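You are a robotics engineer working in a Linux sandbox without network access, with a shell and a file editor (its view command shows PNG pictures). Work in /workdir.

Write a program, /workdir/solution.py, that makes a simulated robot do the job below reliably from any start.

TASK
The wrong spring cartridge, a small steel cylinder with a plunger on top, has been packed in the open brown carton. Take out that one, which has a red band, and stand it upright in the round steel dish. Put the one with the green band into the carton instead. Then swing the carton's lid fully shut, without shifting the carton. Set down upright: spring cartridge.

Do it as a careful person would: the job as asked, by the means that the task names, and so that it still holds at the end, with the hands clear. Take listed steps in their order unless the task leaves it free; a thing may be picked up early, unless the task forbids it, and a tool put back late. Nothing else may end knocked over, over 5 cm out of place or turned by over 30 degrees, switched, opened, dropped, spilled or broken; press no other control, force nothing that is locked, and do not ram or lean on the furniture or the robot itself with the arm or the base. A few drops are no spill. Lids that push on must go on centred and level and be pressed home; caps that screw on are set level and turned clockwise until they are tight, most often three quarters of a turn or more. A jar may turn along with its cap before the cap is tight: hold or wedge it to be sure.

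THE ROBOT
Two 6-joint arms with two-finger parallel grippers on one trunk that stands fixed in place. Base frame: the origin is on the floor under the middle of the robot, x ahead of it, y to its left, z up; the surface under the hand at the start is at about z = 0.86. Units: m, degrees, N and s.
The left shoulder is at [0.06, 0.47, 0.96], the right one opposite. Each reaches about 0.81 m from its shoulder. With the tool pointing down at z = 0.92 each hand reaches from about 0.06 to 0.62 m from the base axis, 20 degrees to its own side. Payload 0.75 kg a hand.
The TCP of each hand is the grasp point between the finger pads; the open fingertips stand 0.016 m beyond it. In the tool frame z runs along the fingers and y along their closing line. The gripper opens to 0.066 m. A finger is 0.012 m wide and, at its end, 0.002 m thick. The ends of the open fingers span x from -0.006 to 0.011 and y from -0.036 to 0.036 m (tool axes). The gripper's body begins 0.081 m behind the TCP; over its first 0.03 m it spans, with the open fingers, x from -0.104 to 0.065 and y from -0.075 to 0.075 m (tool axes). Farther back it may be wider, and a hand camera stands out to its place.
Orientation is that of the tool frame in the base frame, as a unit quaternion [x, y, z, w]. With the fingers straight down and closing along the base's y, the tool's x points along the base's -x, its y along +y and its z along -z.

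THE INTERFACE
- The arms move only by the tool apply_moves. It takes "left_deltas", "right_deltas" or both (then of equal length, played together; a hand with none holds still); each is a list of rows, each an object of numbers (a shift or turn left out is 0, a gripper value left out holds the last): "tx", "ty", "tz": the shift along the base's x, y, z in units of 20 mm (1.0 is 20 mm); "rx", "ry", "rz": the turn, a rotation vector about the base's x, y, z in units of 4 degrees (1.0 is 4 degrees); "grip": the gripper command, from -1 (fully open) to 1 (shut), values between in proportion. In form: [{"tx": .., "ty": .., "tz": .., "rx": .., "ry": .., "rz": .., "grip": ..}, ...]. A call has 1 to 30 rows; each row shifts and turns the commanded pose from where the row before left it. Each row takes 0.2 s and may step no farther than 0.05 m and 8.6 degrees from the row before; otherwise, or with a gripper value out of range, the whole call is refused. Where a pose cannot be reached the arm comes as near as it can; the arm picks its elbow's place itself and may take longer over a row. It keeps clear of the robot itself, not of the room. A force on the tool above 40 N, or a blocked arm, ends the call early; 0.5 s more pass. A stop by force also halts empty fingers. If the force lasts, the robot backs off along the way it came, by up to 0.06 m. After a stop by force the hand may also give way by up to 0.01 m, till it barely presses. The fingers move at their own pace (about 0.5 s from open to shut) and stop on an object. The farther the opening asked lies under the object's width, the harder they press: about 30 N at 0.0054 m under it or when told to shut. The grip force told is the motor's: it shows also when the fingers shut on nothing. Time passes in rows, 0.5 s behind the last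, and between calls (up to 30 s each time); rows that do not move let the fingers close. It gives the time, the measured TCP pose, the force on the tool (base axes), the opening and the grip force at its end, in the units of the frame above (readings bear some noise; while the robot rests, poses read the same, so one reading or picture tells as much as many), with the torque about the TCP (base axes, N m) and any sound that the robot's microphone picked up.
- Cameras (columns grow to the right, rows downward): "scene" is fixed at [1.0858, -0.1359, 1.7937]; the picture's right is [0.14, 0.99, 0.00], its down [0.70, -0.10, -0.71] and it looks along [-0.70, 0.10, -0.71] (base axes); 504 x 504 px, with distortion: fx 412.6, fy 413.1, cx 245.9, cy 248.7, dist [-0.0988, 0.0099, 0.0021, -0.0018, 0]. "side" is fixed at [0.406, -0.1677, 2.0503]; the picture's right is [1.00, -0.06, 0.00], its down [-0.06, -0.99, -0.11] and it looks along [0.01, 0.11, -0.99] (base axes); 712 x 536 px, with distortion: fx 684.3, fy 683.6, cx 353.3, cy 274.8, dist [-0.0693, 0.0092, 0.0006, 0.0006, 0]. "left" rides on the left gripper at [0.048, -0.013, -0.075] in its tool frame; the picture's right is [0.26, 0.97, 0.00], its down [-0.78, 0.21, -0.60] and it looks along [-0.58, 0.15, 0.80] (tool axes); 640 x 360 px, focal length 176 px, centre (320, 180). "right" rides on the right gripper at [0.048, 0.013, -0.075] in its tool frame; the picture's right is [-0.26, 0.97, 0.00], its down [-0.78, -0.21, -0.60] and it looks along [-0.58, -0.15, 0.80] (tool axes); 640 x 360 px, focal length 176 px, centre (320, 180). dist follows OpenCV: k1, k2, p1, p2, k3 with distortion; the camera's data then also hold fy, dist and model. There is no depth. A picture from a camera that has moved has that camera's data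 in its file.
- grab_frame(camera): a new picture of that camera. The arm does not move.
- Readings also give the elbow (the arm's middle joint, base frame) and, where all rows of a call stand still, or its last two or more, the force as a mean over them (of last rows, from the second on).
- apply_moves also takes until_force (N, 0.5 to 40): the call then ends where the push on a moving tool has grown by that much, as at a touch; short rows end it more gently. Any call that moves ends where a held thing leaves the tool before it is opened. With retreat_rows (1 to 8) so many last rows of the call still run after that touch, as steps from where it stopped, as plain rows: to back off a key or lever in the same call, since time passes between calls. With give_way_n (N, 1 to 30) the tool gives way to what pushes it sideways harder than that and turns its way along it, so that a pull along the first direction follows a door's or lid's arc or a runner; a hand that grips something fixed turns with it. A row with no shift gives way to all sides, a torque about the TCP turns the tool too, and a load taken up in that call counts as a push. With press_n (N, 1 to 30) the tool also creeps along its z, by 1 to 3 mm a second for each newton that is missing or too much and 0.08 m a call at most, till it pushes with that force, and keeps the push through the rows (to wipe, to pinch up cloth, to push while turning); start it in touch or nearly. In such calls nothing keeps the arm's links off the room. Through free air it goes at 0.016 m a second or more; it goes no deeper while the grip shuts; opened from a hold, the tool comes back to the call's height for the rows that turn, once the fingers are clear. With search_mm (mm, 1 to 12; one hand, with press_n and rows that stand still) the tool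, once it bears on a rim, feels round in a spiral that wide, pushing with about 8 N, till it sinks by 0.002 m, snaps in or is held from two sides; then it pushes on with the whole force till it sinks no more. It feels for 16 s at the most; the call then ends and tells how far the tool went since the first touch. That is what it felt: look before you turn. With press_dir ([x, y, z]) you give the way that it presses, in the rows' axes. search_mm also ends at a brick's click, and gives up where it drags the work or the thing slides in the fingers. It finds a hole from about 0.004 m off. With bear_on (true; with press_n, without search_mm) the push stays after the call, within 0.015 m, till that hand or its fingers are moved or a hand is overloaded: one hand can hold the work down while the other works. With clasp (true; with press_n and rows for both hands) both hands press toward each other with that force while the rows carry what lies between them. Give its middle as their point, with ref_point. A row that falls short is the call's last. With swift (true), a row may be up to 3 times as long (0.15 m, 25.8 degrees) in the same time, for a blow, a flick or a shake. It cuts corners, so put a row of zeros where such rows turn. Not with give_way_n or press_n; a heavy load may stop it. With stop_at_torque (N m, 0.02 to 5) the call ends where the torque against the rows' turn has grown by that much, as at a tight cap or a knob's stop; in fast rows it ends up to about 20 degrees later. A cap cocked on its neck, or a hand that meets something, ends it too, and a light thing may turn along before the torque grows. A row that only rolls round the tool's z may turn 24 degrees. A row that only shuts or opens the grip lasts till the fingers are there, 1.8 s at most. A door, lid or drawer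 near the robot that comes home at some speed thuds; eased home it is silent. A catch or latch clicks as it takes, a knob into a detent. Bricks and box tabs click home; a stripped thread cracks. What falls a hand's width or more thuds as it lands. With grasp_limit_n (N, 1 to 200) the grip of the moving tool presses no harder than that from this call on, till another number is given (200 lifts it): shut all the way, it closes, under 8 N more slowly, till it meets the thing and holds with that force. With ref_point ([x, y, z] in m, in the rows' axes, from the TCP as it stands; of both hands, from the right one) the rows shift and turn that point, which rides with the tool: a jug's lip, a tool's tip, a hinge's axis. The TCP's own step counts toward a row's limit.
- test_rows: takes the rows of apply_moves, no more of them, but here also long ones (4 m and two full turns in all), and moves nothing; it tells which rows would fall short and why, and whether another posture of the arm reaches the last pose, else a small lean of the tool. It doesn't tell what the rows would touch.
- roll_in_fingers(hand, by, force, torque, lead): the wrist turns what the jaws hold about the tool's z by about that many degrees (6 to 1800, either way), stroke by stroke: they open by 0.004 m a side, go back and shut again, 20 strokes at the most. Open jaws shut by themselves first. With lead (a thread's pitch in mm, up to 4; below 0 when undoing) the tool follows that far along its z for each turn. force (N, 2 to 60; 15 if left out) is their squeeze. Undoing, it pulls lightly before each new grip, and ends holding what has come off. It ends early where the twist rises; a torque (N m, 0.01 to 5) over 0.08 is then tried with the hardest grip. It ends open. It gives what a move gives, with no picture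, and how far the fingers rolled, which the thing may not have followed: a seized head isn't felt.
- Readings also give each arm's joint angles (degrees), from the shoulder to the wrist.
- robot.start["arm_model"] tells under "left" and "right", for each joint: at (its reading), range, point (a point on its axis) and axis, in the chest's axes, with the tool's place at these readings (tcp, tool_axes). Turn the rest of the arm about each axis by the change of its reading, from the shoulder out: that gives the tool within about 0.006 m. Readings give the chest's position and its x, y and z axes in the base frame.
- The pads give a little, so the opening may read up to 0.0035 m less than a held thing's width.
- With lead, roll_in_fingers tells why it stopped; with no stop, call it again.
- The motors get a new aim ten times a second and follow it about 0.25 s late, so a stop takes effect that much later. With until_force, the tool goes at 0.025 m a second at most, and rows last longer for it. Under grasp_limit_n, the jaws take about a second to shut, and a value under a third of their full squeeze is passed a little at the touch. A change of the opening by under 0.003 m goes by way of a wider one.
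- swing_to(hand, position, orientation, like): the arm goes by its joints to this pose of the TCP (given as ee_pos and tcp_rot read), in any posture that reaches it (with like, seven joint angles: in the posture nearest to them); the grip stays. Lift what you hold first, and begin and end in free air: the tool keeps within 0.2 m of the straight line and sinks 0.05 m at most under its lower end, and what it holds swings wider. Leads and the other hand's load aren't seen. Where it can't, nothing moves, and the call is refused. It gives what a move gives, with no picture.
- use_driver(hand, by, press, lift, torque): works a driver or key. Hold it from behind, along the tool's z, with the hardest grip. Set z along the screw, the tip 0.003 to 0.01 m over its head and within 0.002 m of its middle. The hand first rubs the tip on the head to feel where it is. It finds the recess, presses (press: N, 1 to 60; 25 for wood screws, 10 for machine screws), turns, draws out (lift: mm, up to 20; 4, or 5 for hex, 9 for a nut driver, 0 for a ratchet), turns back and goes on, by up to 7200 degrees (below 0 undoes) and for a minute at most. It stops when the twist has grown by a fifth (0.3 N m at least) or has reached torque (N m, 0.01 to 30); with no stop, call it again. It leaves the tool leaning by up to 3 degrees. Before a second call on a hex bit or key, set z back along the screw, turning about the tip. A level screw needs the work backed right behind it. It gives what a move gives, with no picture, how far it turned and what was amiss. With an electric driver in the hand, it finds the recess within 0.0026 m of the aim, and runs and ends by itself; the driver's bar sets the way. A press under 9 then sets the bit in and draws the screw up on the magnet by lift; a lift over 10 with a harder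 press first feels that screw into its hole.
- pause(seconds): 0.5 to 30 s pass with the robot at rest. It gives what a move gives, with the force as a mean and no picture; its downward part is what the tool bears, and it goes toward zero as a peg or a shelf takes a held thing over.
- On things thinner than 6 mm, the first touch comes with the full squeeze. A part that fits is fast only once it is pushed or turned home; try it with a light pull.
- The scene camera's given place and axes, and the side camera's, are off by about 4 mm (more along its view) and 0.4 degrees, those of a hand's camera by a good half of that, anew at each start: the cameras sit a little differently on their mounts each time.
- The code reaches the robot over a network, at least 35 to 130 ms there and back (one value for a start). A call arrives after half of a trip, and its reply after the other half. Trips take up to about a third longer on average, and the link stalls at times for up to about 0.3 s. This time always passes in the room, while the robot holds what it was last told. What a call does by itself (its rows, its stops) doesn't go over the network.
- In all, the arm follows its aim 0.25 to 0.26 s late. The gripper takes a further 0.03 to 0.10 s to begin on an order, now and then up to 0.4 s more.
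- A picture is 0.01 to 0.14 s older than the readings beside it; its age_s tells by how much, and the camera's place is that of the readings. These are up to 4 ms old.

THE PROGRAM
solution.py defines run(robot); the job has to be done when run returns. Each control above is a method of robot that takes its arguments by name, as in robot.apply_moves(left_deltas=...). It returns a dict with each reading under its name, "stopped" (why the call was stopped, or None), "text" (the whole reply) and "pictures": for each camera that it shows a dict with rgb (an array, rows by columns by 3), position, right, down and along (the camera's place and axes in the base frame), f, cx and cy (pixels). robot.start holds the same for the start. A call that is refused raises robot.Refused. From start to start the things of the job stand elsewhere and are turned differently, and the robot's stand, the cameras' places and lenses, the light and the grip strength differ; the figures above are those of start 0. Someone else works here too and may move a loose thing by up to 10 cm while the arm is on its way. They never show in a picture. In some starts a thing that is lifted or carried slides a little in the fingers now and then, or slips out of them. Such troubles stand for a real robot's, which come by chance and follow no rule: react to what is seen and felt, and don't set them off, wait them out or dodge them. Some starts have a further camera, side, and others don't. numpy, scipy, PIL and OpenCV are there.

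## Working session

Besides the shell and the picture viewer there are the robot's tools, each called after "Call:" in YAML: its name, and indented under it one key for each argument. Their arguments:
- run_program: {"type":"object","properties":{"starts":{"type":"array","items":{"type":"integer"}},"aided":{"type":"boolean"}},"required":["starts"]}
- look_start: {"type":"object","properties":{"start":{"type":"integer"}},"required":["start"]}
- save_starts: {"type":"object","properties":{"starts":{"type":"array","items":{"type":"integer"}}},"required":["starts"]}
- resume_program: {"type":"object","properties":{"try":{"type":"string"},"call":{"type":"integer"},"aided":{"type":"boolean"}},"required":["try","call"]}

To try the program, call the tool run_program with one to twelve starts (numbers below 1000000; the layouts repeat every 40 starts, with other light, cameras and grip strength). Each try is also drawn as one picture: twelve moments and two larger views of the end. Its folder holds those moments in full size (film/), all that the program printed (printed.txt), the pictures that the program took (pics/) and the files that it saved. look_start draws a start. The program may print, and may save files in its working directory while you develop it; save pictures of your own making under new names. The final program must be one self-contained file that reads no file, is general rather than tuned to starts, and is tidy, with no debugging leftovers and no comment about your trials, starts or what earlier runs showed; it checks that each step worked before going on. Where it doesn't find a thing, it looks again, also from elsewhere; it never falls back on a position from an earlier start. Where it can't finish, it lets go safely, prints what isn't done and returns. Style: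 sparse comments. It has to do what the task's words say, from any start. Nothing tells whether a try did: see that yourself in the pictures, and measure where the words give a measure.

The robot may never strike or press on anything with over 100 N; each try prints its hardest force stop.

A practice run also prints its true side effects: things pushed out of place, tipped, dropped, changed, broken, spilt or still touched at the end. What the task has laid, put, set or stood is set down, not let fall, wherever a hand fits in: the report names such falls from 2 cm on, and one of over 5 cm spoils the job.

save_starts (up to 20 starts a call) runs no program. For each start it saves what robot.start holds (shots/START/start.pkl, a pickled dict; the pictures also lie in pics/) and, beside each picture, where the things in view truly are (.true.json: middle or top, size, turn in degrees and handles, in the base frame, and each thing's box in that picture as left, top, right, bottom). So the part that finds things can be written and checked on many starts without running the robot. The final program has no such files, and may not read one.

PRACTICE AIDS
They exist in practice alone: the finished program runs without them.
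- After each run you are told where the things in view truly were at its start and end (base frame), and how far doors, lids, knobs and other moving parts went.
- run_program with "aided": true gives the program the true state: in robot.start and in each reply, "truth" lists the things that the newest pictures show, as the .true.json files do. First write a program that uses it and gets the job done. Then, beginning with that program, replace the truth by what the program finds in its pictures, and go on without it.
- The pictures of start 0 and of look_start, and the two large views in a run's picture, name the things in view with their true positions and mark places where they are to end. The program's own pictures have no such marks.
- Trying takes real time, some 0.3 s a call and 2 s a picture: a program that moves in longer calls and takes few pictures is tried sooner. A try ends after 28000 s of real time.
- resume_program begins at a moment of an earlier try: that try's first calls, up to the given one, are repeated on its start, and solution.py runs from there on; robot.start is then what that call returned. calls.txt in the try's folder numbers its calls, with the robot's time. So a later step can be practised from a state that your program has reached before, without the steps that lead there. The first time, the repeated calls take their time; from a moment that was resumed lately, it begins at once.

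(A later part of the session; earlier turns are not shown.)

```bash
cd /workdir && cat src/c_plan.py src/x_debug.py; cat br.py mv.py vw.py ed.py
```

```text
def box_points(low, high, step=11):
    """Points along the edges of a box."""
    points = grid(*[np.linspace(a, b, int(np.ceil((b - a) / step)) + 1) for a, b in zip(low, high)])
    return points[((points == low) | (points == high)).sum(1) >= 2]


def hand_points(hand, gap):
    """Points on the gripper's rail, body, cameras and fingers, in its tool frame. The last eight are its tips."""
    parts = [box_points((-18, -75, -101), (18, 75, -75)),
             box_points((-38, -20, -135), (28, 20, -92), 22),
             box_points((-22, -30, -215), (22, 30, -135), 30),
             box_points((-8, -8, -8), (8, 8, 8), 16) @ turn('y', -36).T + (54, 13 if hand == 'right' else -13, -83),
             box_points((-21, -21, -13), (21, 21, 13), 14) @ turn('y', 25).T + (-83, 0, -117)]
    for z, low, high, thick in ((-58, -29, 26, 27), (-42, -26, 26, 25), (-28, -21, 21, 20), (-14, -15, 16, 14),
                                (1, -10, 12, 8), (16, -4, 8, 2)):
        parts.append([(x, side * (gap * 500 + y), z) for x in (low, high) for y in (0, thick) for side in (-1, 1)])
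    return np.vstack(parts) / 1000


def box_distance(*beyond):
    """Signed distance from a box, given how far beyond its faces the points lie along each axis."""
    outside = np.sqrt(sum(np.maximum(b, 0) ** 2 for b in beyond))
    return outside + np.minimum(np.maximum.reduce(beyond), 0)


def clearance(points, world):
    """Least distance of each set of points from the carton's walls and lid, the dish and the idle cartridge.

    Beyond the walls, as seen from a set's last point, all counts as solid, so that no set can straddle them.
    """
    x, y, z = np.moveaxis(carton_frame(points, world.carton).astype(np.float32), -1, 0)
    x, y, z = np.abs(x), y - HY, z - HIGH
    cos, sin = float(np.cos(np.radians(world.carton[3]))), float(np.sin(np.radians(world.carton[3])))
    along, inward = z * sin - y * cos, -z * cos - y * sin
    outward = box_distance(x - HX, np.abs(y + HY) - HY) + CARD / 2
    flaps = np.abs(inward - 0.012) - 0.012
    radius = np.linalg.norm(points[..., :2] - world.dish, axis=-1)

    def sheet(offset, side, backing):
        return np.abs(offset + backing * np.sign(side)) - backing - 0.7 * CARD

    return np.minimum.reduce([
        box_distance(sheet(outward, outward[..., -1:], 1), z - CARD * (np.abs(x - HX) < 2 * CARD)),
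        box_distance(x - HX, np.abs(along - LID / 2) - LID / 2, sheet(inward, inward.mean(-1, keepdims=True), 0.012)),
        box_distance(x - 0.072, np.abs(along - 0.161) - CARD, flaps),
        box_distance(np.abs(x - 0.115) - CARD, np.abs(along - 0.085) - 0.068, flaps),
        box_distance(np.abs(radius - DISH_RADIUS + 0.006) - 0.006, z + HIGH - DISH_HIGH),
        *(np.linalg.norm(points - middle, axis=-1) - 0.024 for middle in world.bystanders())]).min(-1)


def posture(hand, position, axes):
    """How far the arm stays inside its reach and its joints' ranges (10 degrees count as 0.01), and its forearm."""
    z = axes[..., 2]
    wrist = position - WRIST * z - SHOULDER[hand]
    span = np.linalg.norm(wrist, axis=-1, keepdims=True)
    out = unit(wrist * (1, 1, 0))
    bend = (UPPER_ARM ** 2 + span ** 2 - FOREARM ** 2) / (2 * UPPER_ARM * span)
    rise = np.arcsin(wrist[..., 2:] / span) + np.arccos(np.clip(bend, -1, 1))
    forearm = unit(wrist - UPPER_ARM * (np.cos(rise) * out + np.sin(rise) * UP))
    hinge = unit(np.cross(forearm, z))
    pitch, roll, twist = (np.degrees(np.arccos(np.clip((a * b).sum(-1), -1, 1)))
                          for a, b in ((forearm, z), (hinge, axes[..., 1]), (hinge, np.cross(UP, out))))
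    bracket = 0.083 * z - 0.085 * axes[..., 0]
    to_forearm = np.linalg.norm(bracket - np.minimum((bracket * forearm).sum(-1, keepdims=True), 0) * forearm, axis=-1)
    margin = np.minimum.reduce([0.594 - span[..., 0], span[..., 0] - 0.2, to_forearm - 0.065,
                                (119 - pitch) / 1000, (pitch - 15) / 1000, (164 - roll) / 1000, (78 - twist) / 1000])
    return margin, (SHOULDER[hand] + wrist)[:, None] - np.arange(0, 0.25, 0.03)[:, None] * forearm[:, None]


def rate(arm, poses, world, gap=OPEN, enough=ROOM):
    """The room round the hand, its load and the forearm at each pose, up to enough. Out of reach rates below zero."""
    axes = tool_axes(poses[:, 3:])
    margin, forearm = posture(arm.hand, poses[:, :3] - arm.shift, arm.twist.T @ axes)
    rating = np.where(margin < 0, 5 * margin - 0.03, 0.1 * np.minimum(margin - 0.01, 0))
    near = margin > -0.005
    frames, origins = axes[near].transpose(0, 2, 1), poses[near, None, :3]
    cloud = hand_points(arm.hand, gap) @ frames + origins
    height = cloud[..., 2] - TABLE - DISH_FLOOR * (np.linalg.norm(cloud[..., :2] - world.dish, axis=-1) < DISH_INNER)
    room = [clearance(cloud, world), clearance(forearm[near], world) - 0.03,
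            height[:, :-8].min(1) + 0.005, 5 * height[:, -8:].min(1)]
    if arm.load is not None:
        room.append(clearance(np.array([arm.load.middle - 0.008 * arm.load.axis]) @ frames + origins, world) - 0.017)
    rating[near] += np.minimum(np.minimum.reduce(room), enough)
    return rating


def bearing(hand, point):
    x, y, _ = point - SHOULDER[hand]
    return np.degrees(np.arctan2(y, x))


def farthest_shoulder(points):
    return np.maximum(*(np.linalg.norm(points - shoulder, axis=-1) for shoulder in SHOULDER.values()))


def trials(arm, spots, leans=LEANS, tilts=(0,)):
    """Poses at these spots, at all yaws that the wrist allows."""
    yaws = np.arange(-160, 161, 10)
    return np.vstack([grid(*spot[:, None], bearing(arm.hand, spot) + yaws, leans, tilts) for spot in spots])


def anchored(rows, anchor):
    """The hand's poses that bring the anchor (a point in its tool frame) to each row's place."""
    return np.c_[rows[:, :3] - tool_axes(rows[:, 3:]) @ anchor, rows[:, 3:]]


def roomiest(arm, world, rows, anchor, cost, spread=None):
    """The rating and the pose of the hand that is best at these trial poses of the anchor, or within spread of them."""
    def score(rows):
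        scores = -cost(rows) - 1e-5 * np.abs(rows[:, 3] - arm.pose[3])
        worth = scores >= scores.max() - 2 * ROOM
        poses = anchored(rows[worth], anchor)
        room = rate(arm, poses, world)
        shunned = sum((np.abs(poses - pose) < (0.03, 0.03, 0.01, 15, 10, 10)).all(1) for pose in world.shunned)
        # Near full stretch, the joints' friction reads as a force that can stop the arm.
        span = np.linalg.norm(poses[:, :3] - WRIST * tool_axes(poses[:, 3:])[..., 2] - SHOULDER[arm.hand], axis=1)
        scores[worth] += room + 2 * np.minimum(room - TIGHT, 0) - 0.003 * shunned - 0.2 * arm.strained * np.maximum(span - 0.55, 0)
        return np.where(worth, scores, -np.inf)

    scores = score(rows)
    found = [(scores.max(), rows[np.argmax(scores)])]
    if spread is not None:
        found = [climb(score, rows[i], spread, 6, 80)[::-1] for i in peaks(rows[:, 3:], scores, 3, 25)]
    rating, row = max(found, key=first)
    return rating, anchored(row[None], anchor)[0]


def stance(axis):
    """The lean at which a cartridge stands upright that is held with this axis (tool frame)."""
    return np.degrees(np.arctan2(-axis[..., 0], -axis[..., 2]))


def way_out(arm, pose, world):
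    """Poses from this one up to where even a load that has slid down clears the carton, each as roomy as it can be."""
    path = [pose]
    while path[-1][2] < TABLE + HIGH + (0.05 if arm.load is None else 0.075):
        last = path[-1]
        sideways = (0,) if len(path) < 3 else (-0.005, 0, 0.005)
        steps = grid((-0.012, -0.006, -0.003, 0, 0.003, 0.006, 0.012), sideways, (LEVEL,), (-5, 0, 5), (-3, 0, 3), (-2, 0, 2))
        if rate(arm, last[None] + (0, 0, LEVEL, 0, 0, 0), world)[0] > ROOM - 1e-4:
            steps = np.array([[0, 0, LEVEL, 0, 0, 0]])
        effort = np.abs(steps) @ (0.04, 0.06, 0, 4e-5, 1.6e-4, 1.6e-4)
        steps[:, :3] = steps[:, :3] @ turn('z', last[3]).T
        path.append((last + steps)[np.argmax(rate(arm, last + steps, world) - effort)])


def between(corners):
    """Poses in short steps along the straight lines through the corners."""
    path = [corners[0]]
    for a, b in zip(corners, corners[1:]):
        count = int(max(np.linalg.norm((b - a)[:3]) / 0.03, np.linalg.norm((b - a)[3:]) / 7))
        path.extend(np.linspace(a, b, count + 2)[1:])


def route(arm, goal, world):
    """A clear way from the arm's pose to the goal: straight, or else round by the best pose between them."""
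    start, gap = arm.pose, arm.gap + 0.003
    enough = rate(arm, np.array([start, goal]), world, gap).min() - 0.003
    middle, shares = (start + goal) / 2, np.linspace(0, 1, 13)[1:, None, None]

    def score(vias):
        poses = np.concatenate([end + shares * (vias - end) for end in (start, goal)])
        rooms = rate(arm, poses.reshape(-1, 6), world, gap, 2 * ROOM).reshape(len(poses), -1)
        detour = np.abs(vias - middle) @ (0.02, 0.02, 0.02, 5e-5, 5e-5, 3e-4)
        return rooms.min(0) + rooms.mean(0) - detour - np.maximum(min(start[2], goal[2]) - vias[:, 2], 0)

    ways = []
    for spread in (0, 1, 2.5):
        path = between([start, goal])
        if spread:
            via = climb(score, middle + (0, 0, 0.03, 0, 0, 0), spread * np.array((0.05, 0.05, 0.04, 15, 12, 3)), 6, 64)[0]
            path = between([start, via, via, goal])
        ways.append((rate(arm, path, world, gap).min(), path))
        if ways[-1][0] > enough:
            break
    room, path = max(ways, key=first)
    if room < min(enough, 0.01):
        raise Setback('there is no clear way')
    return path




import pickle, traceback, time
_run = run
LOG, TRUTH, T = [], {}, [0.0]
np.set_printoptions(precision=1, suppress=True, linewidth=200)
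_out, _calls = open('trace.txt', 'w'), open('moves.txt', 'w', buffering=1)


def note(*a):
    print('%6.1f' % T[0], *a, file=_out, flush=True)


def mm(v):
    return (np.asarray(v) * 1000).round().astype(int)


def pose_text(p):
    return f'{mm(p[:3])}{p[3:].round().astype(int)}'


class Spy:
    def __init__(self, robot):
        self._r, self.start, self.Refused, self.calls = robot, robot.start, robot.Refused, 0
        if 'left' not in robot.start['pictures']:
            self.start = dict(robot.start, pictures={c: robot.grab_frame(camera=c)['pictures'][c] for c in ('scene', 'side', 'left', 'right')})
        self.eat(robot.start)

    def eat(self, r):
        T[0] = r.get('t', T[0])
        if 'truth' in r:
            TRUTH['parts'] = [(mm(t['centre']).tolist(), t['tilt']) for t in r['truth'] if t['name'] == 'spring cartridge']
            for t in r['truth']:
                if t['name'] == 'parts carton': TRUTH['carton'] = mm(t['centre'][:2]).tolist() + [t['yaw']]
                if t['name'] == 'dish': TRUTH['dish'] = mm(t['top'][:2]).tolist()
                if t['name'] == 'carton lid': TRUTH['lid'] = t['now']

    def __getattr__(self, name):
        def call(**k):
            r = getattr(self._r, name)(**k)
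            self.calls += 1
            self.eat(r)
            if name == 'grab_frame':
                LOG.append(dict(t=T[0], call=self.calls, camera=k['camera'], picture=r['pictures'][k['camera']], truth=dict(TRUTH), fits=[]))
                note(f'#{len(LOG) - 1} call {self.calls}', k['camera'], TRUTH)
            else:
                h = 'left' if 'left_deltas' in k else 'right'
                print(self.calls, T[0], h, len(k.get(h + '_deltas', [])), mm(r[h + '_ee_pos']), r[h + '_finger_gap'], r[h + '_gripper_force'], r[h + '_wrist_force'], r[h + '_joint angles'], r.get('stopped'), TRUTH, file=_calls)
            if 'out of reach' in r.get('text', ''): note('!! short', re.search('can: (.*)', r['text'])[1][:60])
            heard = [l for l in r.get('text', '').split('\n') if 'heard' in l]
            if r.get('stopped') or heard: note('   !!', r.get('stopped'), heard)
            return r
        return call


def wrap(owner, name, after, before=None):
    f = getattr(owner, name) if owner else globals()[name]
    def g(*a, **k):
        if before: before(*a)
        r = f(*a, **k)
        after(r, *a)
        return r
    setattr(owner, name, g) if owner else globals().__setitem__(name, g)


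def _look(v, arm):
    LOG[-1].update(arm=SimpleNamespace(position=arm.position, axes=arm.axes, gap=arm.gap, shift=arm.shift, twist=arm.twist))
    note('   at', mm(arm.position), 'want', pose_text(arm.pose), 'dz', mm(arm.shift[2]), 'E', Rotation.from_matrix(arm.twist).as_rotvec(degrees=True), 'gap', arm.gap)


def _hand(r, view, edges, spread):
    LOG[-1]['fits'].append(view.pixels((edges[0] - view.tcp - r[0]) @ r[1] + view.tcp))
    note('   hand', mm(r[0]), Rotation.from_matrix(r[1]).as_rotvec(degrees=True), round(r[2], 2))


def _cart(r, view, middle, axis, *a):
    B = np.c_[(*across(r[1]), r[1])]
    LOG[-1]['fits'].append(view.pixels(cartridge_edges((view.position - r[0]) @ B)[0] @ B.T + r[0]))
    note('   cart', mm(r[0]), 'moved', mm(r[0] - middle), 'axis', (r[1] * 57).round(), 'fit', round(r[2], 2), 'red', round(r[3], 2))


wrap(Arm, 'look', _look)
wrap(None, 'fit_hand', _hand)
wrap(None, 'fit_cartridge', _cart)
wrap(None, 'find_carton', lambda r, *a: note('carton', mm(r[1][:2]), r[1][2:], round(r[0], 2)))
wrap(None, 'find_dish', lambda r, *a: note('dish', mm(r[1]), round(r[0], 2)))
wrap(None, 'likely_spots', lambda r, *a: note('   spots', [mm(p[:2]).tolist() for p in r]))
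wrap(None, 'way_out', lambda r, arm, p, w: len(r) > 2 and note('   way', pose_text(r[0]), pose_text(r[-1]), mm(rate(arm, r, w))))
wrap(None, 'route', lambda r, arm, g, w: note('   route', arm.hand, pose_text(g), len(r), mm(rate(arm, r, w, arm.gap).min())))
wrap(Job, 'sight_lid', lambda r, j: note('lidseen', j.carton[3], TRUTH.get('lid'), 'open', round(OPENFIT[-1], 2)))
OPENFIT = []
wrap(None, 'open_lid', lambda r, *a: OPENFIT.append(r[0]))

wrap(Arm, 'reach', lambda r, arm, p, w=0.003, *a: r > max(w, 0.005) and note('   reach off', mm(r), mm(arm.position - p[:3]), pose_text(p)))
wrap(Arm, 'grip', lambda r, arm, g: note('grip', g, arm.gap, mm(arm.position)))
wrap(Arm, 'touch_down', lambda r, arm, h, *a: note('touch', mm(arm.position[2] - h), 'load', arm.load and (mm(arm.load.middle).tolist(), int(stance(arm.load.axis)))))
wrap(Job, 'grasp_pose', lambda r, j, arm, part, hold, s: note('   grasp', arm.hand, hold, mm(r[0]), pose_text(r[1])))
wrap(Job, 'drop_pose', lambda r, j, arm, aim: note('   drop', aim, mm(r[0]), pose_text(r[1])))
wrap(Job, 'choose', lambda r, *a: note('choose', r and (r[0].hand[0], 'head' if r[1].args[2] else 'body', r[2], mm(r[1]()[0]))))
wrap(Job, 'locate', lambda r, *a: note('found', r.colour, mm(r.middle), (r.axis * 10).round(), round(r.fit, 2)))
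for _n in ('pick', 'put', 'survey', 'swing_lid', 'press_lid'):
    wrap(Job, _n, lambda r, *a: None, lambda *a, n=_n: note('BEGIN', n))
_print = print


def print(*a, **k):
    if 'file' not in k:
        note('SAY', *a)
    _print(*a, **k)


DROPS = 0
_lower, _dropped = Job.lower, [0]


def lower(self, arm, plan, sight, lowest):
    if lowest and _dropped[0] < DROPS and abs(stance(arm.load.axis)) < 30 and self.vessel_at(arm.position) == ('carton' if self.colour == 'red' else None):
        _dropped[0] += 1
        rng = np.random.default_rng(int(1e6 * abs(self.dish[0])))
        up = way_out(arm, arm.pose, self)
        self.thread(arm, up[1:])
        path = route(arm, way_out(arm, plan()[1], self)[-1], self)
        k = rng.integers(1, len(path))
        arm.follow(path[:k], rest=0)
        note('DROP', k, len(path))
        arm.follow(path[k:k + 3], gap=0.04)
        arm.grip(0)
    return _lower(self, arm, plan, sight, lowest)


Job.lower = lower


def run(robot):
    spy = Spy(robot)
    try:
        _run(spy)
    except Exception:
        note(traceback.format_exc())
        print(traceback.format_exc()[-300:])
    finally:
        note('DONE', spy.calls, TRUTH)
        for l in LOG:
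            l['picture'] = dict(l['picture'], rgb=cv2.imencode('.png', np.asarray(l['picture']['rgb']))[1])
        pickle.dump(LOG, open('log.pkl', 'wb'))
import sys,re,glob
# brief trace: python br.py RUN [from to]
r,_,s=sys.argv[1].partition('_');d=sorted(glob.glob(f'/workdir/runs/{int(r):03d}_start{s or "*"}'))[0];L=open(d+'/trace.txt').read().split('\n')
if len(sys.argv)>2:
    a,b=map(float,sys.argv[2:4])
    for l in L:
        try: t=float(l[:6])
        except: t=a
        if a<=t<=b: print(re.sub(r"'(parts|carton|dish|lid)': ",'',l)[:150])
else:
    o=[]
    for l in L:
        t=l[:6].strip().split('.')[0];x=l[7:].strip()
        if x.startswith('BEGIN'): x[6:12]!='survey' and o.append(f"{t}:{x[6:].split()[0]}")
        elif x.startswith('SAY'): o.append(f"{t}:<{x[4:].replace('Trying again: ','')[:50]}>")
        elif x.startswith('DROP'): o.append('DROP')
        elif x.startswith('lidseen'): o.append(x)
        elif x.startswith('drop ') and not any(y==x.split()[1] for y in o[-1:]): o.append(x.split()[1])
        elif x.startswith('!!'): o.append(f"{t}:!!"+('SLIP' if 'left the tool' in x else x[3:70]))
        elif x.startswith('touch'): o.append(x)
        elif x.startswith('choose'): o.append(re.sub(r'np.int64|[(),]','',x))
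        elif x.startswith('reach off') and int(x.split()[2])>7: o.append(f"{t}:off{x.split()[2]}")
        elif x.startswith('grip 0 ') and float(x.split()[2])>0.001: o.append('gap'+x.split()[2])
        elif x.startswith('DONE'): o.append(t+' '+re.sub(r"'(parts|carton|dish|lid)': ",'',x))
        elif 'Error' in l or 'Failed' in l or 'Refused' in l: o.append(l)
    print(d[14:],re.sub(r'(\d+):!!stopped in row[^<]*<stopped in row[^>]*force[^>]*>',r'\1:F40',' '.join(o)).replace("'",''))
import sys,re
a,b=map(float,sys.argv[2:4])
for l in open(f'/workdir/runs/{sys.argv[1].replace("_","_start").zfill(len(sys.argv[1])+5+3-len(sys.argv[1].split("_")[0]))}/moves.txt'):
    if a<=float(l.split()[1])<=b:
        l=re.sub(r"'(parts|carton|dish|lid)': ",'',l.strip());l=re.sub(r'\[[^\[\]]*,[^\[\]]*,[^\[\]]*,[^\[\]]*,[^\[\]]*\]','',l) if len(sys.argv)<5 else l
        print(re.sub('stopped.*?{','STOP {',l).replace('None','').replace(',','')[:190])
from common import *
# python vw.py RUN cols scale idx...
def load(run):
    L=pickle.load(open(glob.glob('/workdir/runs/%03d_start%s'%(int(run.split('_')[0]),(run+'_*').split('_')[1]))[0]+'/log.pkl','rb'))
    for l in L: l['picture']['rgb']=cv2.imdecode(l['picture']['rgb'],1)
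    return L
if __name__=='__main__':
    L=load(sys.argv[1]);ims=[];k=float(sys.argv[3])
    for i in map(int,sys.argv[4:]):
        l=L[i];im=cv2.resize(((l['picture']['rgb'][...,::-1]/255)**0.75*255).astype(np.uint8),None,fx=k,fy=k,interpolation=cv2.INTER_CUBIC)
        for P in l['fits']:
            for p in P.reshape(-1,2)[::2]:
                if abs(p).max()<5000: cv2.circle(im,tuple(((p+0.5)*k-0.5).round().astype(int).tolist()),1,(0,255,255),-1)
        cv2.putText(im,f"{i%len(L)} t{l['t']:.0f}",(5,18),0,0.6,(0,0,255),2);ims.append(im)
    tile(ims,int(sys.argv[2]))
def sub(f,a,b,n=1):
    f='/workdir/src/'+f
    s=open(f).read();assert a in s,(f,a);open(f,'w').write(s.replace(a,b) if n==0 else s.replace(a,b,n))
def swap(f,a,b,new):
    f='/workdir/src/'+f
    s=open(f).read();i=s.index(a);j=s.index(b,i+1) if b else len(s);open(f,'w').write(s[:i]+new+s[j:])
```

```bash
cd /workdir && cat src/b_see.py src/b2_things.py src/b3_cart.py
```

```text
class View:
    """A picture with its camera. Given the arm that carries the camera, the fingers are left out."""

    def __init__(self, picture, arm=None):
        self.rgb = np.asarray(picture['rgb'])[..., :3].astype(np.float32) / 255
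        self.position = np.array(picture['position'], float)
        self.axes = np.array([picture['right'], picture['down'], picture['along']], float)
        self.focal = np.array([picture['f'], picture.get('fy') or picture['f']])
        self.centre = np.array([picture['cx'], picture['cy']])
        self.dist = picture.get('dist')
        self.free = np.ones(self.rgb.shape[:2], np.float32)
        self.redness, self.fields = self.tones(0.5)[..., 1].copy(), {}
        if arm is not None:
            self.tcp = arm.position - arm.shift
            self.move(arm.shift, arm.twist)
            self.position += arm.axes @ arm.mount
            for piece in finger_pieces(arm.gap):
                outline = self.pixels(piece @ arm.axes.T + arm.position)
                cv2.fillConvexPoly(self.free, cv2.convexHull(outline.round().astype(np.int32)), 0)
            self.free = cv2.erode(self.free, np.ones((9, 9)))

    def move(self, shift, twist):
        """Shift the camera, and turn it about the TCP."""
        self.position = self.tcp + shift + twist @ (self.position - self.tcp)
        self.tcp, self.axes = self.tcp + shift, self.axes @ twist.T

    def pixels(self, points):
        local = ((points - self.position).reshape(-1, 3) @ self.axes.T).reshape(np.shape(points))
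        flat = local[..., :2] / np.maximum(local[..., 2:], 1e-3)
        if self.dist is not None:
            k1, k2, p1, p2, k3 = self.dist
            x, y = flat[..., 0], flat[..., 1]
            r2 = np.minimum(x * x + y * y, 2)
            gain = 1 + r2 * (k1 + r2 * (k2 + r2 * k3))
            flat = np.stack([x * gain + 2 * p1 * x * y + p2 * (r2 + 2 * x * x),
                             y * gain + 2 * p2 * x * y + p1 * (r2 + 2 * y * y)], -1)
        return flat * self.focal + self.centre

    def sample(self, image, pixels):
        flat = np.clip(pixels, -50, 5000).astype(np.float32).reshape(-1, pixels.shape[-2], 2)
        values = np.concatenate([cv2.remap(image, flat[i:i + 30000], None, cv2.INTER_LINEAR)
                                 for i in range(0, len(flat), 30000)])
        return values.reshape(pixels.shape[:-1] + image.shape[2:])

    def tones(self, blur=0.6):
        """Log brightness, red against green, and yellow against blue."""
        r, g, b = cv2.split(np.log(cv2.GaussianBlur(self.rgb, (0, 0), blur) + 0.12))
        return cv2.merge([(r + g + b) / 3, r - g, (r + g) / 2 - b])

    def field(self, blur):
        """Edge strength, saturating toward 1, as a vector at twice the edge's angle."""
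        if blur not in self.fields:
            tones = self.tones() * np.float32([1, 2.5, 2])
            gx, gy = (cv2.Scharr(tones, cv2.CV_32F, *order, scale=1 / 32) for order in ((1, 0), (0, 1)))
            xx, yy, xy = (gx * gx).sum(-1), (gy * gy).sum(-1), (gx * gy).sum(-1)
            size = np.sqrt(xx + yy) + 1e-6
            scale = cv2.erode(self.free, np.ones((5, 5))) / (size * (size + 0.06))
            field = cv2.merge([(yy - xx) * scale, -2 * xy * scale])
            self.fields[blur] = cv2.GaussianBlur(field, (0, 0), blur) * (1 + blur / 2) if blur else field
        return self.fields[blur]

    def match(self, points, directions, blur):
        """How well the picture's edges run through the points along the directions (-1 to 1 each)."""
        pixels = self.pixels(points)
        dx, dy = np.moveaxis(unit(self.pixels(points + 0.001 * directions) - pixels), -1, 0)
        field = self.sample(self.field(blur), pixels)
        return field[..., 0] * (dx * dx - dy * dy) + field[..., 1] * 2 * dx * dy

    def sees(self, points):
        return self.sample(self.free, self.pixels(points).reshape(1, -1, 2)).reshape(np.shape(points)[:-1]) > 0.99


def finger_pieces(gap):
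    """Corners of convex pieces that cover the fingers in the hand camera's picture (tool frame)."""
    rings = ((-75, -2, 18, 26), (-53, -14, 27, 25), (-47, -12, 27, 25), (-33, -9, 18, 20), (15, -3, 9, 2))
    return [np.array([(x, side * (gap * 500 + y), z) for z, low, high, thick in pair
                      for x in (low, high) for y in (0.5, thick + 1)]) / 1000
            for side in (-1, 1) for pair in zip(rings, rings[1:])]


def climb(score, start, spread, rounds=10, count=160):
    """Maximise score (of a batch of parameter rows) by sampling round the best rows, again and again."""
    random = np.random.default_rng(0)
    mean = best = np.array(start, float)
    shape = np.diag(np.array(spread, float))
    for _ in range(rounds):
        trials = mean + random.standard_normal((count, len(shape))) @ shape
        trials[0] = best
        scores = score(trials)
        elite = trials[np.argsort(-scores)[:count // 8]]
        shape = (elite - mean) / np.sqrt(len(elite))
        best, mean = elite[0], elite.mean(0)
    return best, float(scores.max())


def line_points(corners, spacing):
    """Points and directions along a chain of corners."""
    points, directions = [], []
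    for a, b in zip(np.array(corners[:-1], float), np.array(corners[1:], float)):
        count = max(2, round(np.linalg.norm(b - a) / spacing))
        points.append(a + np.outer((np.arange(count) + 0.5) / count, b - a))
        directions.append(np.tile(unit(b - a), (count, 1)))
    return np.vstack(points), np.vstack(directions)


def ring_points(radius, height, count):
    angles = np.arange(count) * 2 * np.pi / count
    cos, sin = np.cos(angles), np.sin(angles)
    return np.c_[radius * cos, radius * sin, np.full(count, height)], np.c_[-sin, cos, 0 * cos]


def joined(parts):
    return tuple(np.vstack(column) for column in zip(*parts))


def lid_point(x, along, angle, out=0.0):
    """A point on the lid, in the carton's frame."""
    cos, sin = np.cos(np.radians(angle)), np.sin(np.radians(angle))
    return np.stack(np.broadcast_arrays(x, HY - along * cos + out * sin, HIGH + along * sin + out * cos), -1)


def hidden_by_carton(points, eye, lid):
    """Which points (carton frame) the walls or the lid hide from the eye."""
    x, y, z = HX - CARD / 2, HY - CARD / 2, HIGH - 0.001
    faces = [((-x, s * y, -CARD), (2 * x, 0, 0), (0, 0, z + CARD)) for s in (-1, 1)]
    faces += [((s * x, -y, -CARD), (0, 2 * y, 0), (0, 0, z + CARD)) for s in (-1, 1)]
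    hinge = lid_point(-x, 0, lid, 0.001)
    faces.append((hinge, (2 * x, 0, 0), lid_point(-x, LID - CARD, lid, 0.001) - hinge))
    rays = eye - points
    hidden = np.zeros(rays.shape[:-1], bool)
    for corner, a, b in np.array(faces, float):
        normal = np.cross(a, b)
        share = (corner - points) @ normal / (rays @ normal + 1e-12)
        hit = points + share[..., None] * rays - corner
        within = np.maximum(abs(hit @ a / (a @ a) - 0.5), abs(hit @ b / (b @ b) - 0.5)) < 0.5
        hidden |= (share > 0) & (share < 1) & within
    return hidden


def box_edges(spacing):
    """The box's rims, corners and floor edges. Tabs line the front corners, and the end walls stand a little higher."""
    x, y, z, tab = HX - CARD, HY - CARD, HIGH + CARD, HY - 2 * CARD
    half = [[(0, -HY, 0), (HX, -HY, 0), (HX, HY, 0), (0, HY, 0)],
            [(HX, -HY, 0), (HX, -HY, z), (HX, HY, z), (HX, HY, 0)],
            [(tab, -tab, CARD), (x, -tab, CARD), (x, y, CARD), (0, y, CARD)],
            [(x, -HY, z), (x, HY, z)], [(x, y, CARD), (x, y, HIGH)], [(0, y, HIGH), (x, y, HIGH)],
            [(0, -HY, HIGH), (x, -HY, HIGH)], [(0, -y, CARD), (tab, -y, CARD)]]
    return joined(line_points(np.array(chain) * (side, 1, 1), spacing) for chain in half for side in (-1, 1))


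def lid_edges(angle, spacing):
    return line_points([lid_point(x, along, angle, CARD) for x, along in ((-HX, 0), (-HX, LID), (HX, LID), (HX, 0))], spacing)


def carton_frame(points, carton):
    return (points - (carton[0], carton[1], TABLE)) @ turn('z', carton[2])


def in_sight(view, edges, carton):
    keep = ~hidden_by_carton(edges[0], carton_frame(view.position, carton), carton[3])
    return edges[0][keep], edges[1][keep]


def on_table(edges, rows):
    """The edges set on the table at each row's x, y and yaw."""
    axes = turn('z', rows[:, 2:3]).reshape(-1, 3, 3).transpose(0, 2, 1)
    return edges[0] @ axes + np.c_[rows[:, :2], np.full(len(rows), TABLE)][:, None], edges[1] @ axes


def peaks(rows, scores, count, apart):
    """Indices of the best rows that lie apart from each other."""
    found, scores = [], scores.copy()
    for _ in range(count):
        found.append(int(np.argmax(scores)))
        scores[np.linalg.norm(rows[:, :2] - rows[found[-1], :2], axis=1) < apart] = -np.inf
    return found


def in_batches(score, rows, size=2000):
    return np.concatenate([score(rows[i:i + size]) for i in range(0, len(rows), size)])


def carton_edges(view, carton):
    """The edges of the carton and its lid that show in the view (base frame)."""
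    edges = in_sight(view, joined([box_edges(0.006), lid_edges(carton[3], 0.006)]), carton)
    return [column[0] for column in on_table(edges, np.array([carton]))]


def open_lid(views, carton):
    """How well an open lid fits on this carton at best, and its angle."""
    def fit(angle):
        edges = on_table(lid_edges(angle, 0.01), np.array([carton[:3]]))
        return np.mean([view.match(*edges, 1.5).mean() for view in views])

    return max((fit(angle), angle) for angle in range(20, 176, 2))


def find_carton(views):
    """How well an open carton fits at best, and its (x, y, yaw, lid angle)."""
    def scorer(guess, spacing, blur, with_lid, used):
        edges = joined([box_edges(spacing)] + [lid_edges(guess[3], spacing)] * with_lid)
        shown = [(view, in_sight(view, edges, guess)) for view in used]
        return lambda rows: np.mean([view.match(*on_table(e, rows), blur).mean(1) for view, e in shown], 0)

    rows = grid(np.arange(0.25, 0.7, 0.01), np.arange(-0.35, 0.3, 0.01), np.arange(-30, 31, 6))
    scores = in_batches(scorer((*rows.mean(0), 110), 0.04, 2.5, False, views), rows)
    fits = []
    for i in peaks(rows, scores, 4, 0.025):
        row, _ = climb(scorer((*rows[i], 110), 0.02, 1.5, False, views), rows[i], (0.006, 0.006, 3), 5, 80)
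        lid = open_lid(views, row)[1]
        each = [climb(scorer((*row, lid), 0.01, 0.7, True, [view]), row, (0.004, 0.004, 1), 5, 64) for view in views]
        fits.append((np.mean([fit for _, fit in each]), np.r_[np.mean([row for row, _ in each], 0), lid]))
    return max(fits, key=first)


def dish_edges(count):
    return joined([ring_points(DISH_RADIUS, DISH_HIGH, count), ring_points(DISH_INNER, DISH_FLOOR, count * 2 // 3)])


def find_dish(views):
    """How well the dish fits at best, and its (x, y)."""
    edges = dish_edges(36)

    def scorer(blur, used):
        def score(rows):
            points = edges[0] + np.c_[rows, np.full(len(rows), TABLE)][:, None]
            return np.mean([view.match(points, edges[1], blur).mean(1) for view in used], 0)
        return score

    rows = grid(np.arange(0.15, 0.7, 0.006), np.arange(-0.7, 0.3, 0.006))
    fits = []
    for i in peaks(rows, in_batches(scorer(2, views), rows), 4, 0.02):
        each = [climb(scorer(0.7, [view]), rows[i], (0.005, 0.005), 5, 64) for view in views]
        weights = np.maximum([fit for _, fit in each], 0.01) ** 2
        fits.append((np.mean([fit for _, fit in each]), np.average([row for row, _ in each], 0, weights)))
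    return max(fits, key=first)


def fit_mount(view, position, axes, gap):
    """How far a hand camera sits off its given place (tool frame), by the outline of the open fingertips."""
    half = 500 * gap + 1.3
    chains = ([(-7.9, half, -14), (-2.6, half, 18.6), (5.9, half, 18.6)], [(5.9, half + 4.6, 18.6), (14.8, half + 12.9, -14)])
    points, directions = joined(line_points(np.array(chain) * (1, side, 1) / 1000, 0.002)
                                for chain in chains for side in (-1, 1))
    offset = np.zeros(3)
    for blur, spread in ((2, 0.0025), (0.7, 0.0008)):
        offset, fit = climb(lambda rows: view.match((points - rows[:, None]) @ axes.T + position, directions @ axes.T, blur).mean(1)
                            - 0.002 * ((rows / 0.002) ** 2).sum(1), offset, [spread] * 3)
    return offset * (fit > 0.5)


def fit_hand(view, edges, spread):
    """The shift and turn of the hand about its TCP that lay the edges on the picture, and how well they fit."""
    pivot = view.position - view.tcp

    def scorer(guess, blur):
        def unmoved(rows):
            back = Rotation.from_rotvec(rows[:, 3:], degrees=True).as_matrix()
            return (edges[0] - view.position - rows[:, None, :3]) @ back + view.position, edges[1] @ back

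        count = max(view.sees(unmoved(guess[None])[0]).sum(), 30)
        return lambda rows: (view.match(*unmoved(rows), blur).sum(1) / count
                             - 0.002 * ((rows / spread) ** 2).sum(1))

    spread = np.array(spread)
    row = np.zeros(6)
    for blur, share, count in ((5, 1, 400), (2, 0.35, 160), (0.7, 0.12, 120)):
        row, fit = climb(scorer(row, blur), row, share * spread, 10, count)
    spun = Rotation.from_rotvec(row[3:], degrees=True).as_matrix()
    return row[:3] + pivot - spun @ pivot, spun, fit


def across(axis):
    """Two unit vectors square to the axis and to each other."""
    side = unit(np.cross(axis, (0.31, 0.95, 0.02)))
    return side, np.cross(axis, side)


def blob_scores(view, middles):
    """How much each place looks like a small steel thing alone on wood or card."""
    tones = view.tones(0.8)
    one, other = across(unit(middles - view.position))

    def disc(radius, count):
        offsets = ring_points(radius, 0, count)[0]
        return view.pixels(middles[:, None] + offsets[:, :1] * one[:, None] + offsets[:, 1:2] * other[:, None])

    inner, outer = disc(0.007, 6), disc(0.026, 12)
    inside, around = view.sample(tones, inner), view.sample(tones, outer)
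    ground = np.median(around, 1, keepdims=True)
    warm = np.float32([0, 0.5, 1])
    cooler = np.quantile(around @ warm, 0.25, axis=1) - (inside @ warm).mean(1)
    stands_out = np.minimum(np.abs(inside - ground)[..., 0], 0.4).mean(1)
    untidy = np.quantile(np.abs(around - ground)[..., 0], 0.65, axis=1)
    seen = view.sample(view.free, inner).min(1) * (view.sample(view.free, outer).mean(1) > 0.6)
    return seen * (cooler + 0.3 * stands_out - 0.6 * untidy)


def hidden_from(view, points, carton):
    return hidden_by_carton(carton_frame(points, carton), carton_frame(view.position, carton), carton[3])


def bench_grid(world, step):
    """Points over the stretch of bench before and beside the carton."""
    return grid(np.arange(0.17, 0.62, step), np.arange(-0.62, world.carton[1] + 0.15, step), [TABLE])


def as_map(points, values):
    return values.reshape(len(np.unique(points[:, 0])), -1)


def likely_spots(views, world, near=None):
    """Middles of what may be cartridges on the bench or in the carton, likeliest first."""
    if near is None:
        middles = bench_grid(world, 0.004) + STANDING * UP
    else:
        middles = grid(*[centre + np.arange(-0.14, 0.14, 0.003) for centre in near[:2]], [TABLE + STANDING])
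    total = np.zeros(len(middles))
    for view in views:
        scores = in_batches(lambda rows: blob_scores(view, rows), middles, 10000)
        scores = as_map(middles, np.float32(np.maximum(scores, 0) * ~hidden_from(view, middles, world.carton)))
        slack = cv2.dilate(scores, np.ones((5, 5))) if len(views) > 1 else scores
        total += (0.7 * slack + 0.3 * scores).ravel() / len(views)
    x, y, _ = np.abs(carton_frame(middles, world.carton)).T
    total[np.abs(np.maximum(x - HX, y - HY)) < 0.008] = 0
    total[np.linalg.norm(middles[:, :2] - world.dish, axis=1) < DISH_RADIUS] = 0
    return [middles[i] for i in peaks(middles, total, 3, 0.03) if total[i] > 0.06]


def bare_spots(views, world):
    """Places on the bench with nothing but wood round them, the barest first."""
    points = bench_grid(world, 0.005)
    from_dish = np.linalg.norm(points[:, :2] - world.dish, axis=1) - DISH_RADIUS
    bare = np.zeros(len(points), bool)
    for view in views:
        tones = view.sample(view.tones(), view.pixels(points[:, None]))[:, 0]
        seen = ~hidden_from(view, points, world.carton) & (from_dish > 0)
        wood = np.median(tones[seen & (from_dish < 0.06)], 0)
        bare |= seen & (np.abs(tones - wood) < (0.4, 0.07, 0.11)).all(1)
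    bare &= (np.abs(carton_frame(points, world.carton))[:, :2] > (HX, HY)).any(1)
    room = 0.005 * cv2.distanceTransform(np.pad(as_map(points, np.uint8(bare)), 1), cv2.DIST_L2, 5)[1:-1, 1:-1].ravel()
    return [points[i] for i in peaks(points, room, 24, 0.045) if room[i] > min(0.04, 0.8 * room.max())]


def cartridge_edges(eye):
    """The edges of a cartridge that an eye at this place (in its own frame) sees."""
    (foot, bottom, foot_top), (_, _, top), _, (head, _, head_top) = SHAPE
    corners = ring_points(foot / np.cos(np.pi / 6), 0, 6)[0]
    side = unit(np.cross(UP, eye))
    points, directions = joined(
        [ring_points(head, head_top, 18)] + [ring_points(BODY, z, 28) for z in (top, *BAND)]
        + [line_points(np.vstack([corners, corners[:1]]) + z * UP, 0.003) for z in (bottom, foot_top)]
        + [line_points([corner + bottom * UP, corner + foot_top * UP], 0.003) for corner in corners]
        + [line_points([s * r * side + z * UP for z in ends], 0.002) for r, *ends in SHAPE[1:3] for s in (-1, 1)])
    toward = unit(eye - points)
    rays = points[:, None] + np.arange(0.002, 0.05, 0.001)[:, None] * toward[:, None]
    radius, height = np.hypot(rays[..., 0], rays[..., 1]), rays[..., 2]
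    hidden = np.any([(radius < r - 3e-4) & (height > low) & (height < high) for r, low, high in SHAPE], (0, 2))
    keep = ~hidden & (np.abs((toward * directions).sum(1)) < 0.8)
    return points[keep], directions[keep]


def band_arcs(eye):
    """Arcs below, on and above the band that face an eye at this place (in the cartridge's frame)."""
    angles = np.arctan2(eye[1], eye[0]) + np.radians(np.arange(-48, 49, 16))
    return np.array([(BODY * np.cos(a), BODY * np.sin(a), z) for z in (-0.006, np.mean(BAND), 0.012) for a in angles])


def band_redness(view, arcs):
    """How much redder (or, below zero, greener) the band is than the steel on both sides, for each set of arcs."""
    below, band, above = view.sample(view.redness, view.pixels(arcs)).reshape(len(arcs), 3, -1).mean(2).T
    return np.median([band - below, band - above, 0 * band], 0)


def fit_cartridge(view, middle, axes, within, depth=0.006):
    """Middle, axis, fit and band redness of the cartridge near this place whose axis is near one of those given."""
    sight = unit(middle - view.position)
    shifts = np.array([*across(sight), sight])

    def pose(base, rows):
        """Middles, and frames with the axes as rows, for shifts, tilts and a spin."""
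        leaning = Rotation.from_rotvec(rows[:, 3:5] @ base[:2], degrees=True).as_matrix()
        frames = leaning @ base.T @ turn('z', rows[:, 5:]).reshape(-1, 3, 3)
        return (middle + rows[:, :3] @ shifts)[:, None], frames.transpose(0, 2, 1)

    def scorer(base, guess, blur):
        ((centre,),), (frame,) = pose(base, guess[None])
        eye = frame @ (view.position - centre)
        (points, directions), arcs = cartridge_edges(eye), band_arcs(eye)
        count = max(view.sees(points @ frame + centre).sum(), 0.7 * len(points))

        def score(rows):
            centres, frames = pose(base, rows)
            edges = view.match(points @ frames + centres, directions @ frames, blur).sum(1) / count
            band = 0.15 * np.tanh(np.abs(band_redness(view, arcs @ frames + centres)) / 0.2)
            return edges + band - 0.004 * ((rows[:, 2:5] / (depth, 5, 5)) ** 2).sum(1)
        return score

    pixel = np.linalg.norm(middle - view.position) / view.focal[0]
    steps = np.arange(-within, within + 1e-6, 1.3 * pixel)
    rows = grid(steps, steps, [0], [0], [0], [0])
    starts = []
    for axis in axes:
        base = np.array([*across(axis), axis])
        scores = in_batches(scorer(base, np.zeros(6), 1.0), rows)
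        starts += [(scores[i], base, rows[i]) for i in peaks(rows, scores, 3, 0.004)]
    fits = []
    for (_, base, row), spin in itertools.product(starts[:1] + sorted(starts[1:], key=first)[-3:], (-20, 0, 20)):
        row = row + (0, 0, 0, 0, 0, spin)
        row, fit = climb(scorer(base, row, 0.8), row, (pixel, pixel, depth * 0.7, 3.5, 3.5, 7), 7, 96)
        fits.append((fit, base, row))
    _, base, row = max(fits, key=first)
    row, fit = climb(scorer(base, row, 0), row, (pixel / 2, pixel / 2, 0.002, 2, 2, 4), 10, 128)
    ((centre,),), (frame,) = pose(base, row[None])
    arcs = band_arcs(frame @ (view.position - centre)) @ frame + centre
    return centre, frame[2], fit, band_redness(view, arcs[None])[0]
```

```bash
cd /workdir && ls runs | tail -12; ls runs/030_start114; tail -60 runs/030_start114/printed.txt
```

```text
028_start89
029_start89
030_start102
030_start104
030_start106
030_start108
030_start110
030_start112
030_start114
030_start121
030_start127
030_start129
calls.txt
film
film.png
log.pkl
moves.txt
pics
printed.txt
solution.py
trace.txt
Trying again: the cartridge is out of sight.
Giving up: no hand can get at the green cartridge.
Not done: stand the green cartridge in the carton; check that the red one still stands in the dish; shut the lid.
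```

```bash
cd /workdir && python br.py 30_114; python br.py 30_114 60 400 | grep -v "route\|way \|   grasp\|   drop" | tail -70
```

```text
030_start114 choose r body dish 15 15:pick gap0.0211 42:put dish touch -1 load ([1, 0, 15], 5) choose r body carton 15 95:pick 106:<the cartridge is out of sight.> choose r head carton 13 120:pick gap0.0119 142:put carton touch -5 load ([1, 0, 32], -3) 254:off9 choose None 254:<Giving up: no hand can get at the green cartridge.> 265:off10 271:<Not done: stand the green cartridge in the carton;> 271 DONE 174 {[([470, -249, 887], 0), ([302, -492, 1121], 4)], [470, -250], [450, -50, 0.0], 110.2}
 136.3 #29 call 92 right {[([470, -249, 887], 0), ([373, -205, 873], 0)], [470, -250], [450, -50, 0.0], 110.1}
 136.3    at [ 369 -207  950] want [ 370 -206  951][155  -3  -8] dz 1 E [ 3.3  0.4 -5.6] gap 0.0462
 136.3    cart [ 373 -207  874] moved [-1 -1 -2] axis [-2. -4. 57.] fit 0.58 red -0.04
 140.3 #30 call 96 right {[([470, -249, 887], 0), ([373, -205, 873], 0)], [470, -250], [450, -50, 0.0], 110.1}
 140.3    at [ 370 -208  905] want [ 370 -207  906][155  -3  -8] dz 2 E [ 3.3  0.4 -5.6] gap 0.0462
 140.3    cart [ 374 -209  878] moved [ 0 -2  2] axis [ 1. -4. 57.] fit 0.65 red -0.15
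 142.1 grip 0 0.0119 [ 370 -208  903]
 142.1 BEGIN put
 162.6 #31 call 108 right {[([470, -249, 887], 0), ([429, -82, 1029], 8)], [470, -250], [450, -50, 0.0], 110.1}
 162.6    at [ 429  -89 1056] want [ 427  -90 1056][-112   -9    0] dz 0 E [ 3.3  0.4 -5.6] gap 0.0117
 162.6    hand [-6  1  2] [-0.4  0.5  1.2] 0.73
 169.6 #32 call 114 right {[([470, -249, 887], 0), ([436, -77, 968], 3)], [470, -250], [450, -50, 0.0], 110.1}
 169.6    at [436 -81 998] want [ 436  -81 1001][-113   -3    0] dz 2 E [ 2.9  0.9 -4.4] gap 0.0117
 169.6    hand [ 2  0 -1] [ 0.4 -0.1  0.1] 0.69
 173.9 #33 call 118 right {[([470, -249, 887], 0), ([440, -60, 926], 2)], [470, -250], [450, -50, 0.0], 110.1}
 173.9    at [441 -64 955] want [441 -65 956][-113   -3    0] dz 1 E [ 3.3  0.9 -4.3] gap 0.0117
 173.9    hand [1 5 1] [-1.4  0.7 -0.5] 0.77
 181.7 #34 call 125 right {[([470, -249, 887], 0), ([444, -54, 896], 3)], [470, -250], [450, -50, 0.0], 110.1}
 181.7    at [444 -59 926] want [445 -59 926][-113   -3    0] dz 2 E [ 1.9  1.5 -4.8] gap 0.0117
 181.7    hand [-1  0 -1] [ 0.1 -0.1 -0.2] 0.81
 192.5 touch -5 load ([1, 0, 32], -3)
 194.1 grip 0.046 0.0453 [453 -54 907]
 194.1 BEGIN survey
 206.7 #35 call 144 scene {[([470, -249, 887], 0), ([305, -489, 1123], 2)], [470, -250], [450, -50, 0.0], 110.2}
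 206.7 #36 call 145 side {[([470, -249, 887], 0), ([305, -489, 1123], 2)], [470, -250], [450, -50, 0.0], 110.2}
 206.7 carton [446 -44] [ -0.3 108. ] 0.73
 206.7 dish [ 467 -245] 0.84
 213.4 #37 call 148 right {[([470, -249, 887], 0), ([411, -112, 1003], 33)], [470, -250], [450, -50, 0.0], 110.2}
 213.4    at [ 392 -114 1027] want [ 391 -115 1026][47 32  0] dz 2 E [ 2.   1.5 -5. ] gap 0.0455
 213.4    hand [-2  6  3] [0.7 0.5 0.8] 0.68
 213.4    spots [[358, 9]]
 213.4    cart [479 -39 899] moved [30 13 20] axis [-39. -42.  -2.] fit 0.17 red 0.0
 213.4    cart [349  -1 879] moved [ -9 -10   0] axis [57. -0.  1.] fit 0.22 red -0.0
 213.4    spots [[582, -308], [554, 20]]
 220.4 #38 call 152 right {[([470, -249, 887], 0), ([519, -345, 992], 34)], [470, -250], [450, -50, 0.0], 110.2}
 220.4    at [ 501 -334 1019] want [ 500 -333 1023][17 32  0] dz 4 E [ 2.7  2.  -4.3] gap 0.0455
 220.4    spots [[670, -283], [589, -322], [616, -424]]
 220.4    cart [ 593 -303  883] moved [11  5  7] axis [ 52. -13. -18.] fit 0.29 red 0.0
 220.4    cart [ 675 -298  890] moved [  5 -15  14] axis [54. 18. -7.] fit 0.3 red 0.01
 220.4    cart [ 593 -301  882] moved [ 4 21  6] axis [ 53. -17. -12.] fit 0.24 red 0.0
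 220.4    cart [ 611 -427  884] moved [-5 -3  8] axis [ 52.  14. -17.] fit 0.33 red 0.0
 227.0 #39 call 155 right {[([470, -249, 887], 0), ([594, -408, 939], 31)], [470, -250], [450, -50, 0.0], 110.2}
 227.0    at [ 604 -390  972] want [ 603 -389  973][-66  28   0] dz 4 E [ 2.7  2.  -4.3] gap 0.0455
 227.0    spots [[758, -368], [761, -425], [635, -374]]
 227.0    cart [ 619 -438  869] moved [-3 -6 -7] axis [-11. -50. -24.] fit 0.29 red 0.0
 227.0    cart [ 763 -357  893] moved [ 5 11 17] axis [ 49. -26. -12.] fit 0.28 red 0.02
 227.0    cart [ 777 -411  874] moved [16 15 -2] axis [ 50. -18. -19.] fit 0.32 red 0.01
 227.0    cart [ 629 -363  876] moved [-6 12  0] axis [ 42. -39.  -1.] fit 0.29 red -0.0
 236.8 #40 call 160 right {[([470, -249, 887], 0), ([742, -434, 939], 35)], [470, -250], [450, -50, 0.0], 110.2}
 236.8    at [ 727 -418  967] want [ 725 -416  968][ 5 32  0] dz 4 E [ 2.7  2.  -4.3] gap 0.0455
 236.8    spots [[774, -375], [888, -420], [837, -387]]
 236.8    cart [ 776 -404  883] moved [-3  7  7] axis [ 54.  13. -11.] fit 0.2 red 0.0
 236.8    cart [ 777 -367  870] moved [ 3  7 -6] axis [ 15. -55.  -2.] fit 0.3 red 0.03
 236.8    cart [ 887 -423  881] moved [-1 -3  5] axis [ 53.   9. -18.] fit 0.47 red 0.03
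 236.8    cart [ 844 -398  870] moved [  7 -11  -6] axis [ 53.  15. -16.] fit 0.23 red -0.01
 254.2    reach off 9 [ 1  1 -9] [ 791 -438  962][-157  -48   12]
 254.2 #41 call 168 right {[([470, -249, 887], 0), ([810, -419, 931], 50)], [470, -250], [450, -50, 0.0], 110.2}
 254.2    at [ 792 -437  953] want [ 791 -438  962][-157  -48   12] dz 4 E [ 2.7  2.  -4.3] gap 0.0455
 254.2    spots [[783, -455], [903, -428], [843, -407]]
 254.2    cart [ 915 -433  884] moved [ 16 -10   8] axis [ 26.  47. -19.] fit 0.3 red -0.04
 254.2    cart [ 781 -474  862] moved [ -2 -19 -14] axis [ 50. -28.   5.] fit 0.36 red -0.08
 254.2    cart [ 926 -432  874] moved [23 -4 -2] axis [ 31.  45. -15.] fit 0.26 red -0.05
 254.2    cart [ 846 -402  867] moved [ 3  6 -9] axis [ 55. -11. -10.] fit 0.44 red -0.45
 254.2 found green [ 844 -402  871] [10. -2. -1.] 0.44
 254.2 choose None
 254.2 SAY Giving up: no hand can get at the green cartridge.
 265.5    reach off 10 [  0   1 -10] [ 766 -448 1022][-157  -48   12]
 271.4 SAY Not done: stand the green cartridge in the carton; check that the red one still stands in the dish; shut the lid.
 271.4 DONE 174 {[([470, -249, 887], 0), ([302, -492, 1121], 4)], [470, -250], [450, -50, 0.0], 110.2}
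```

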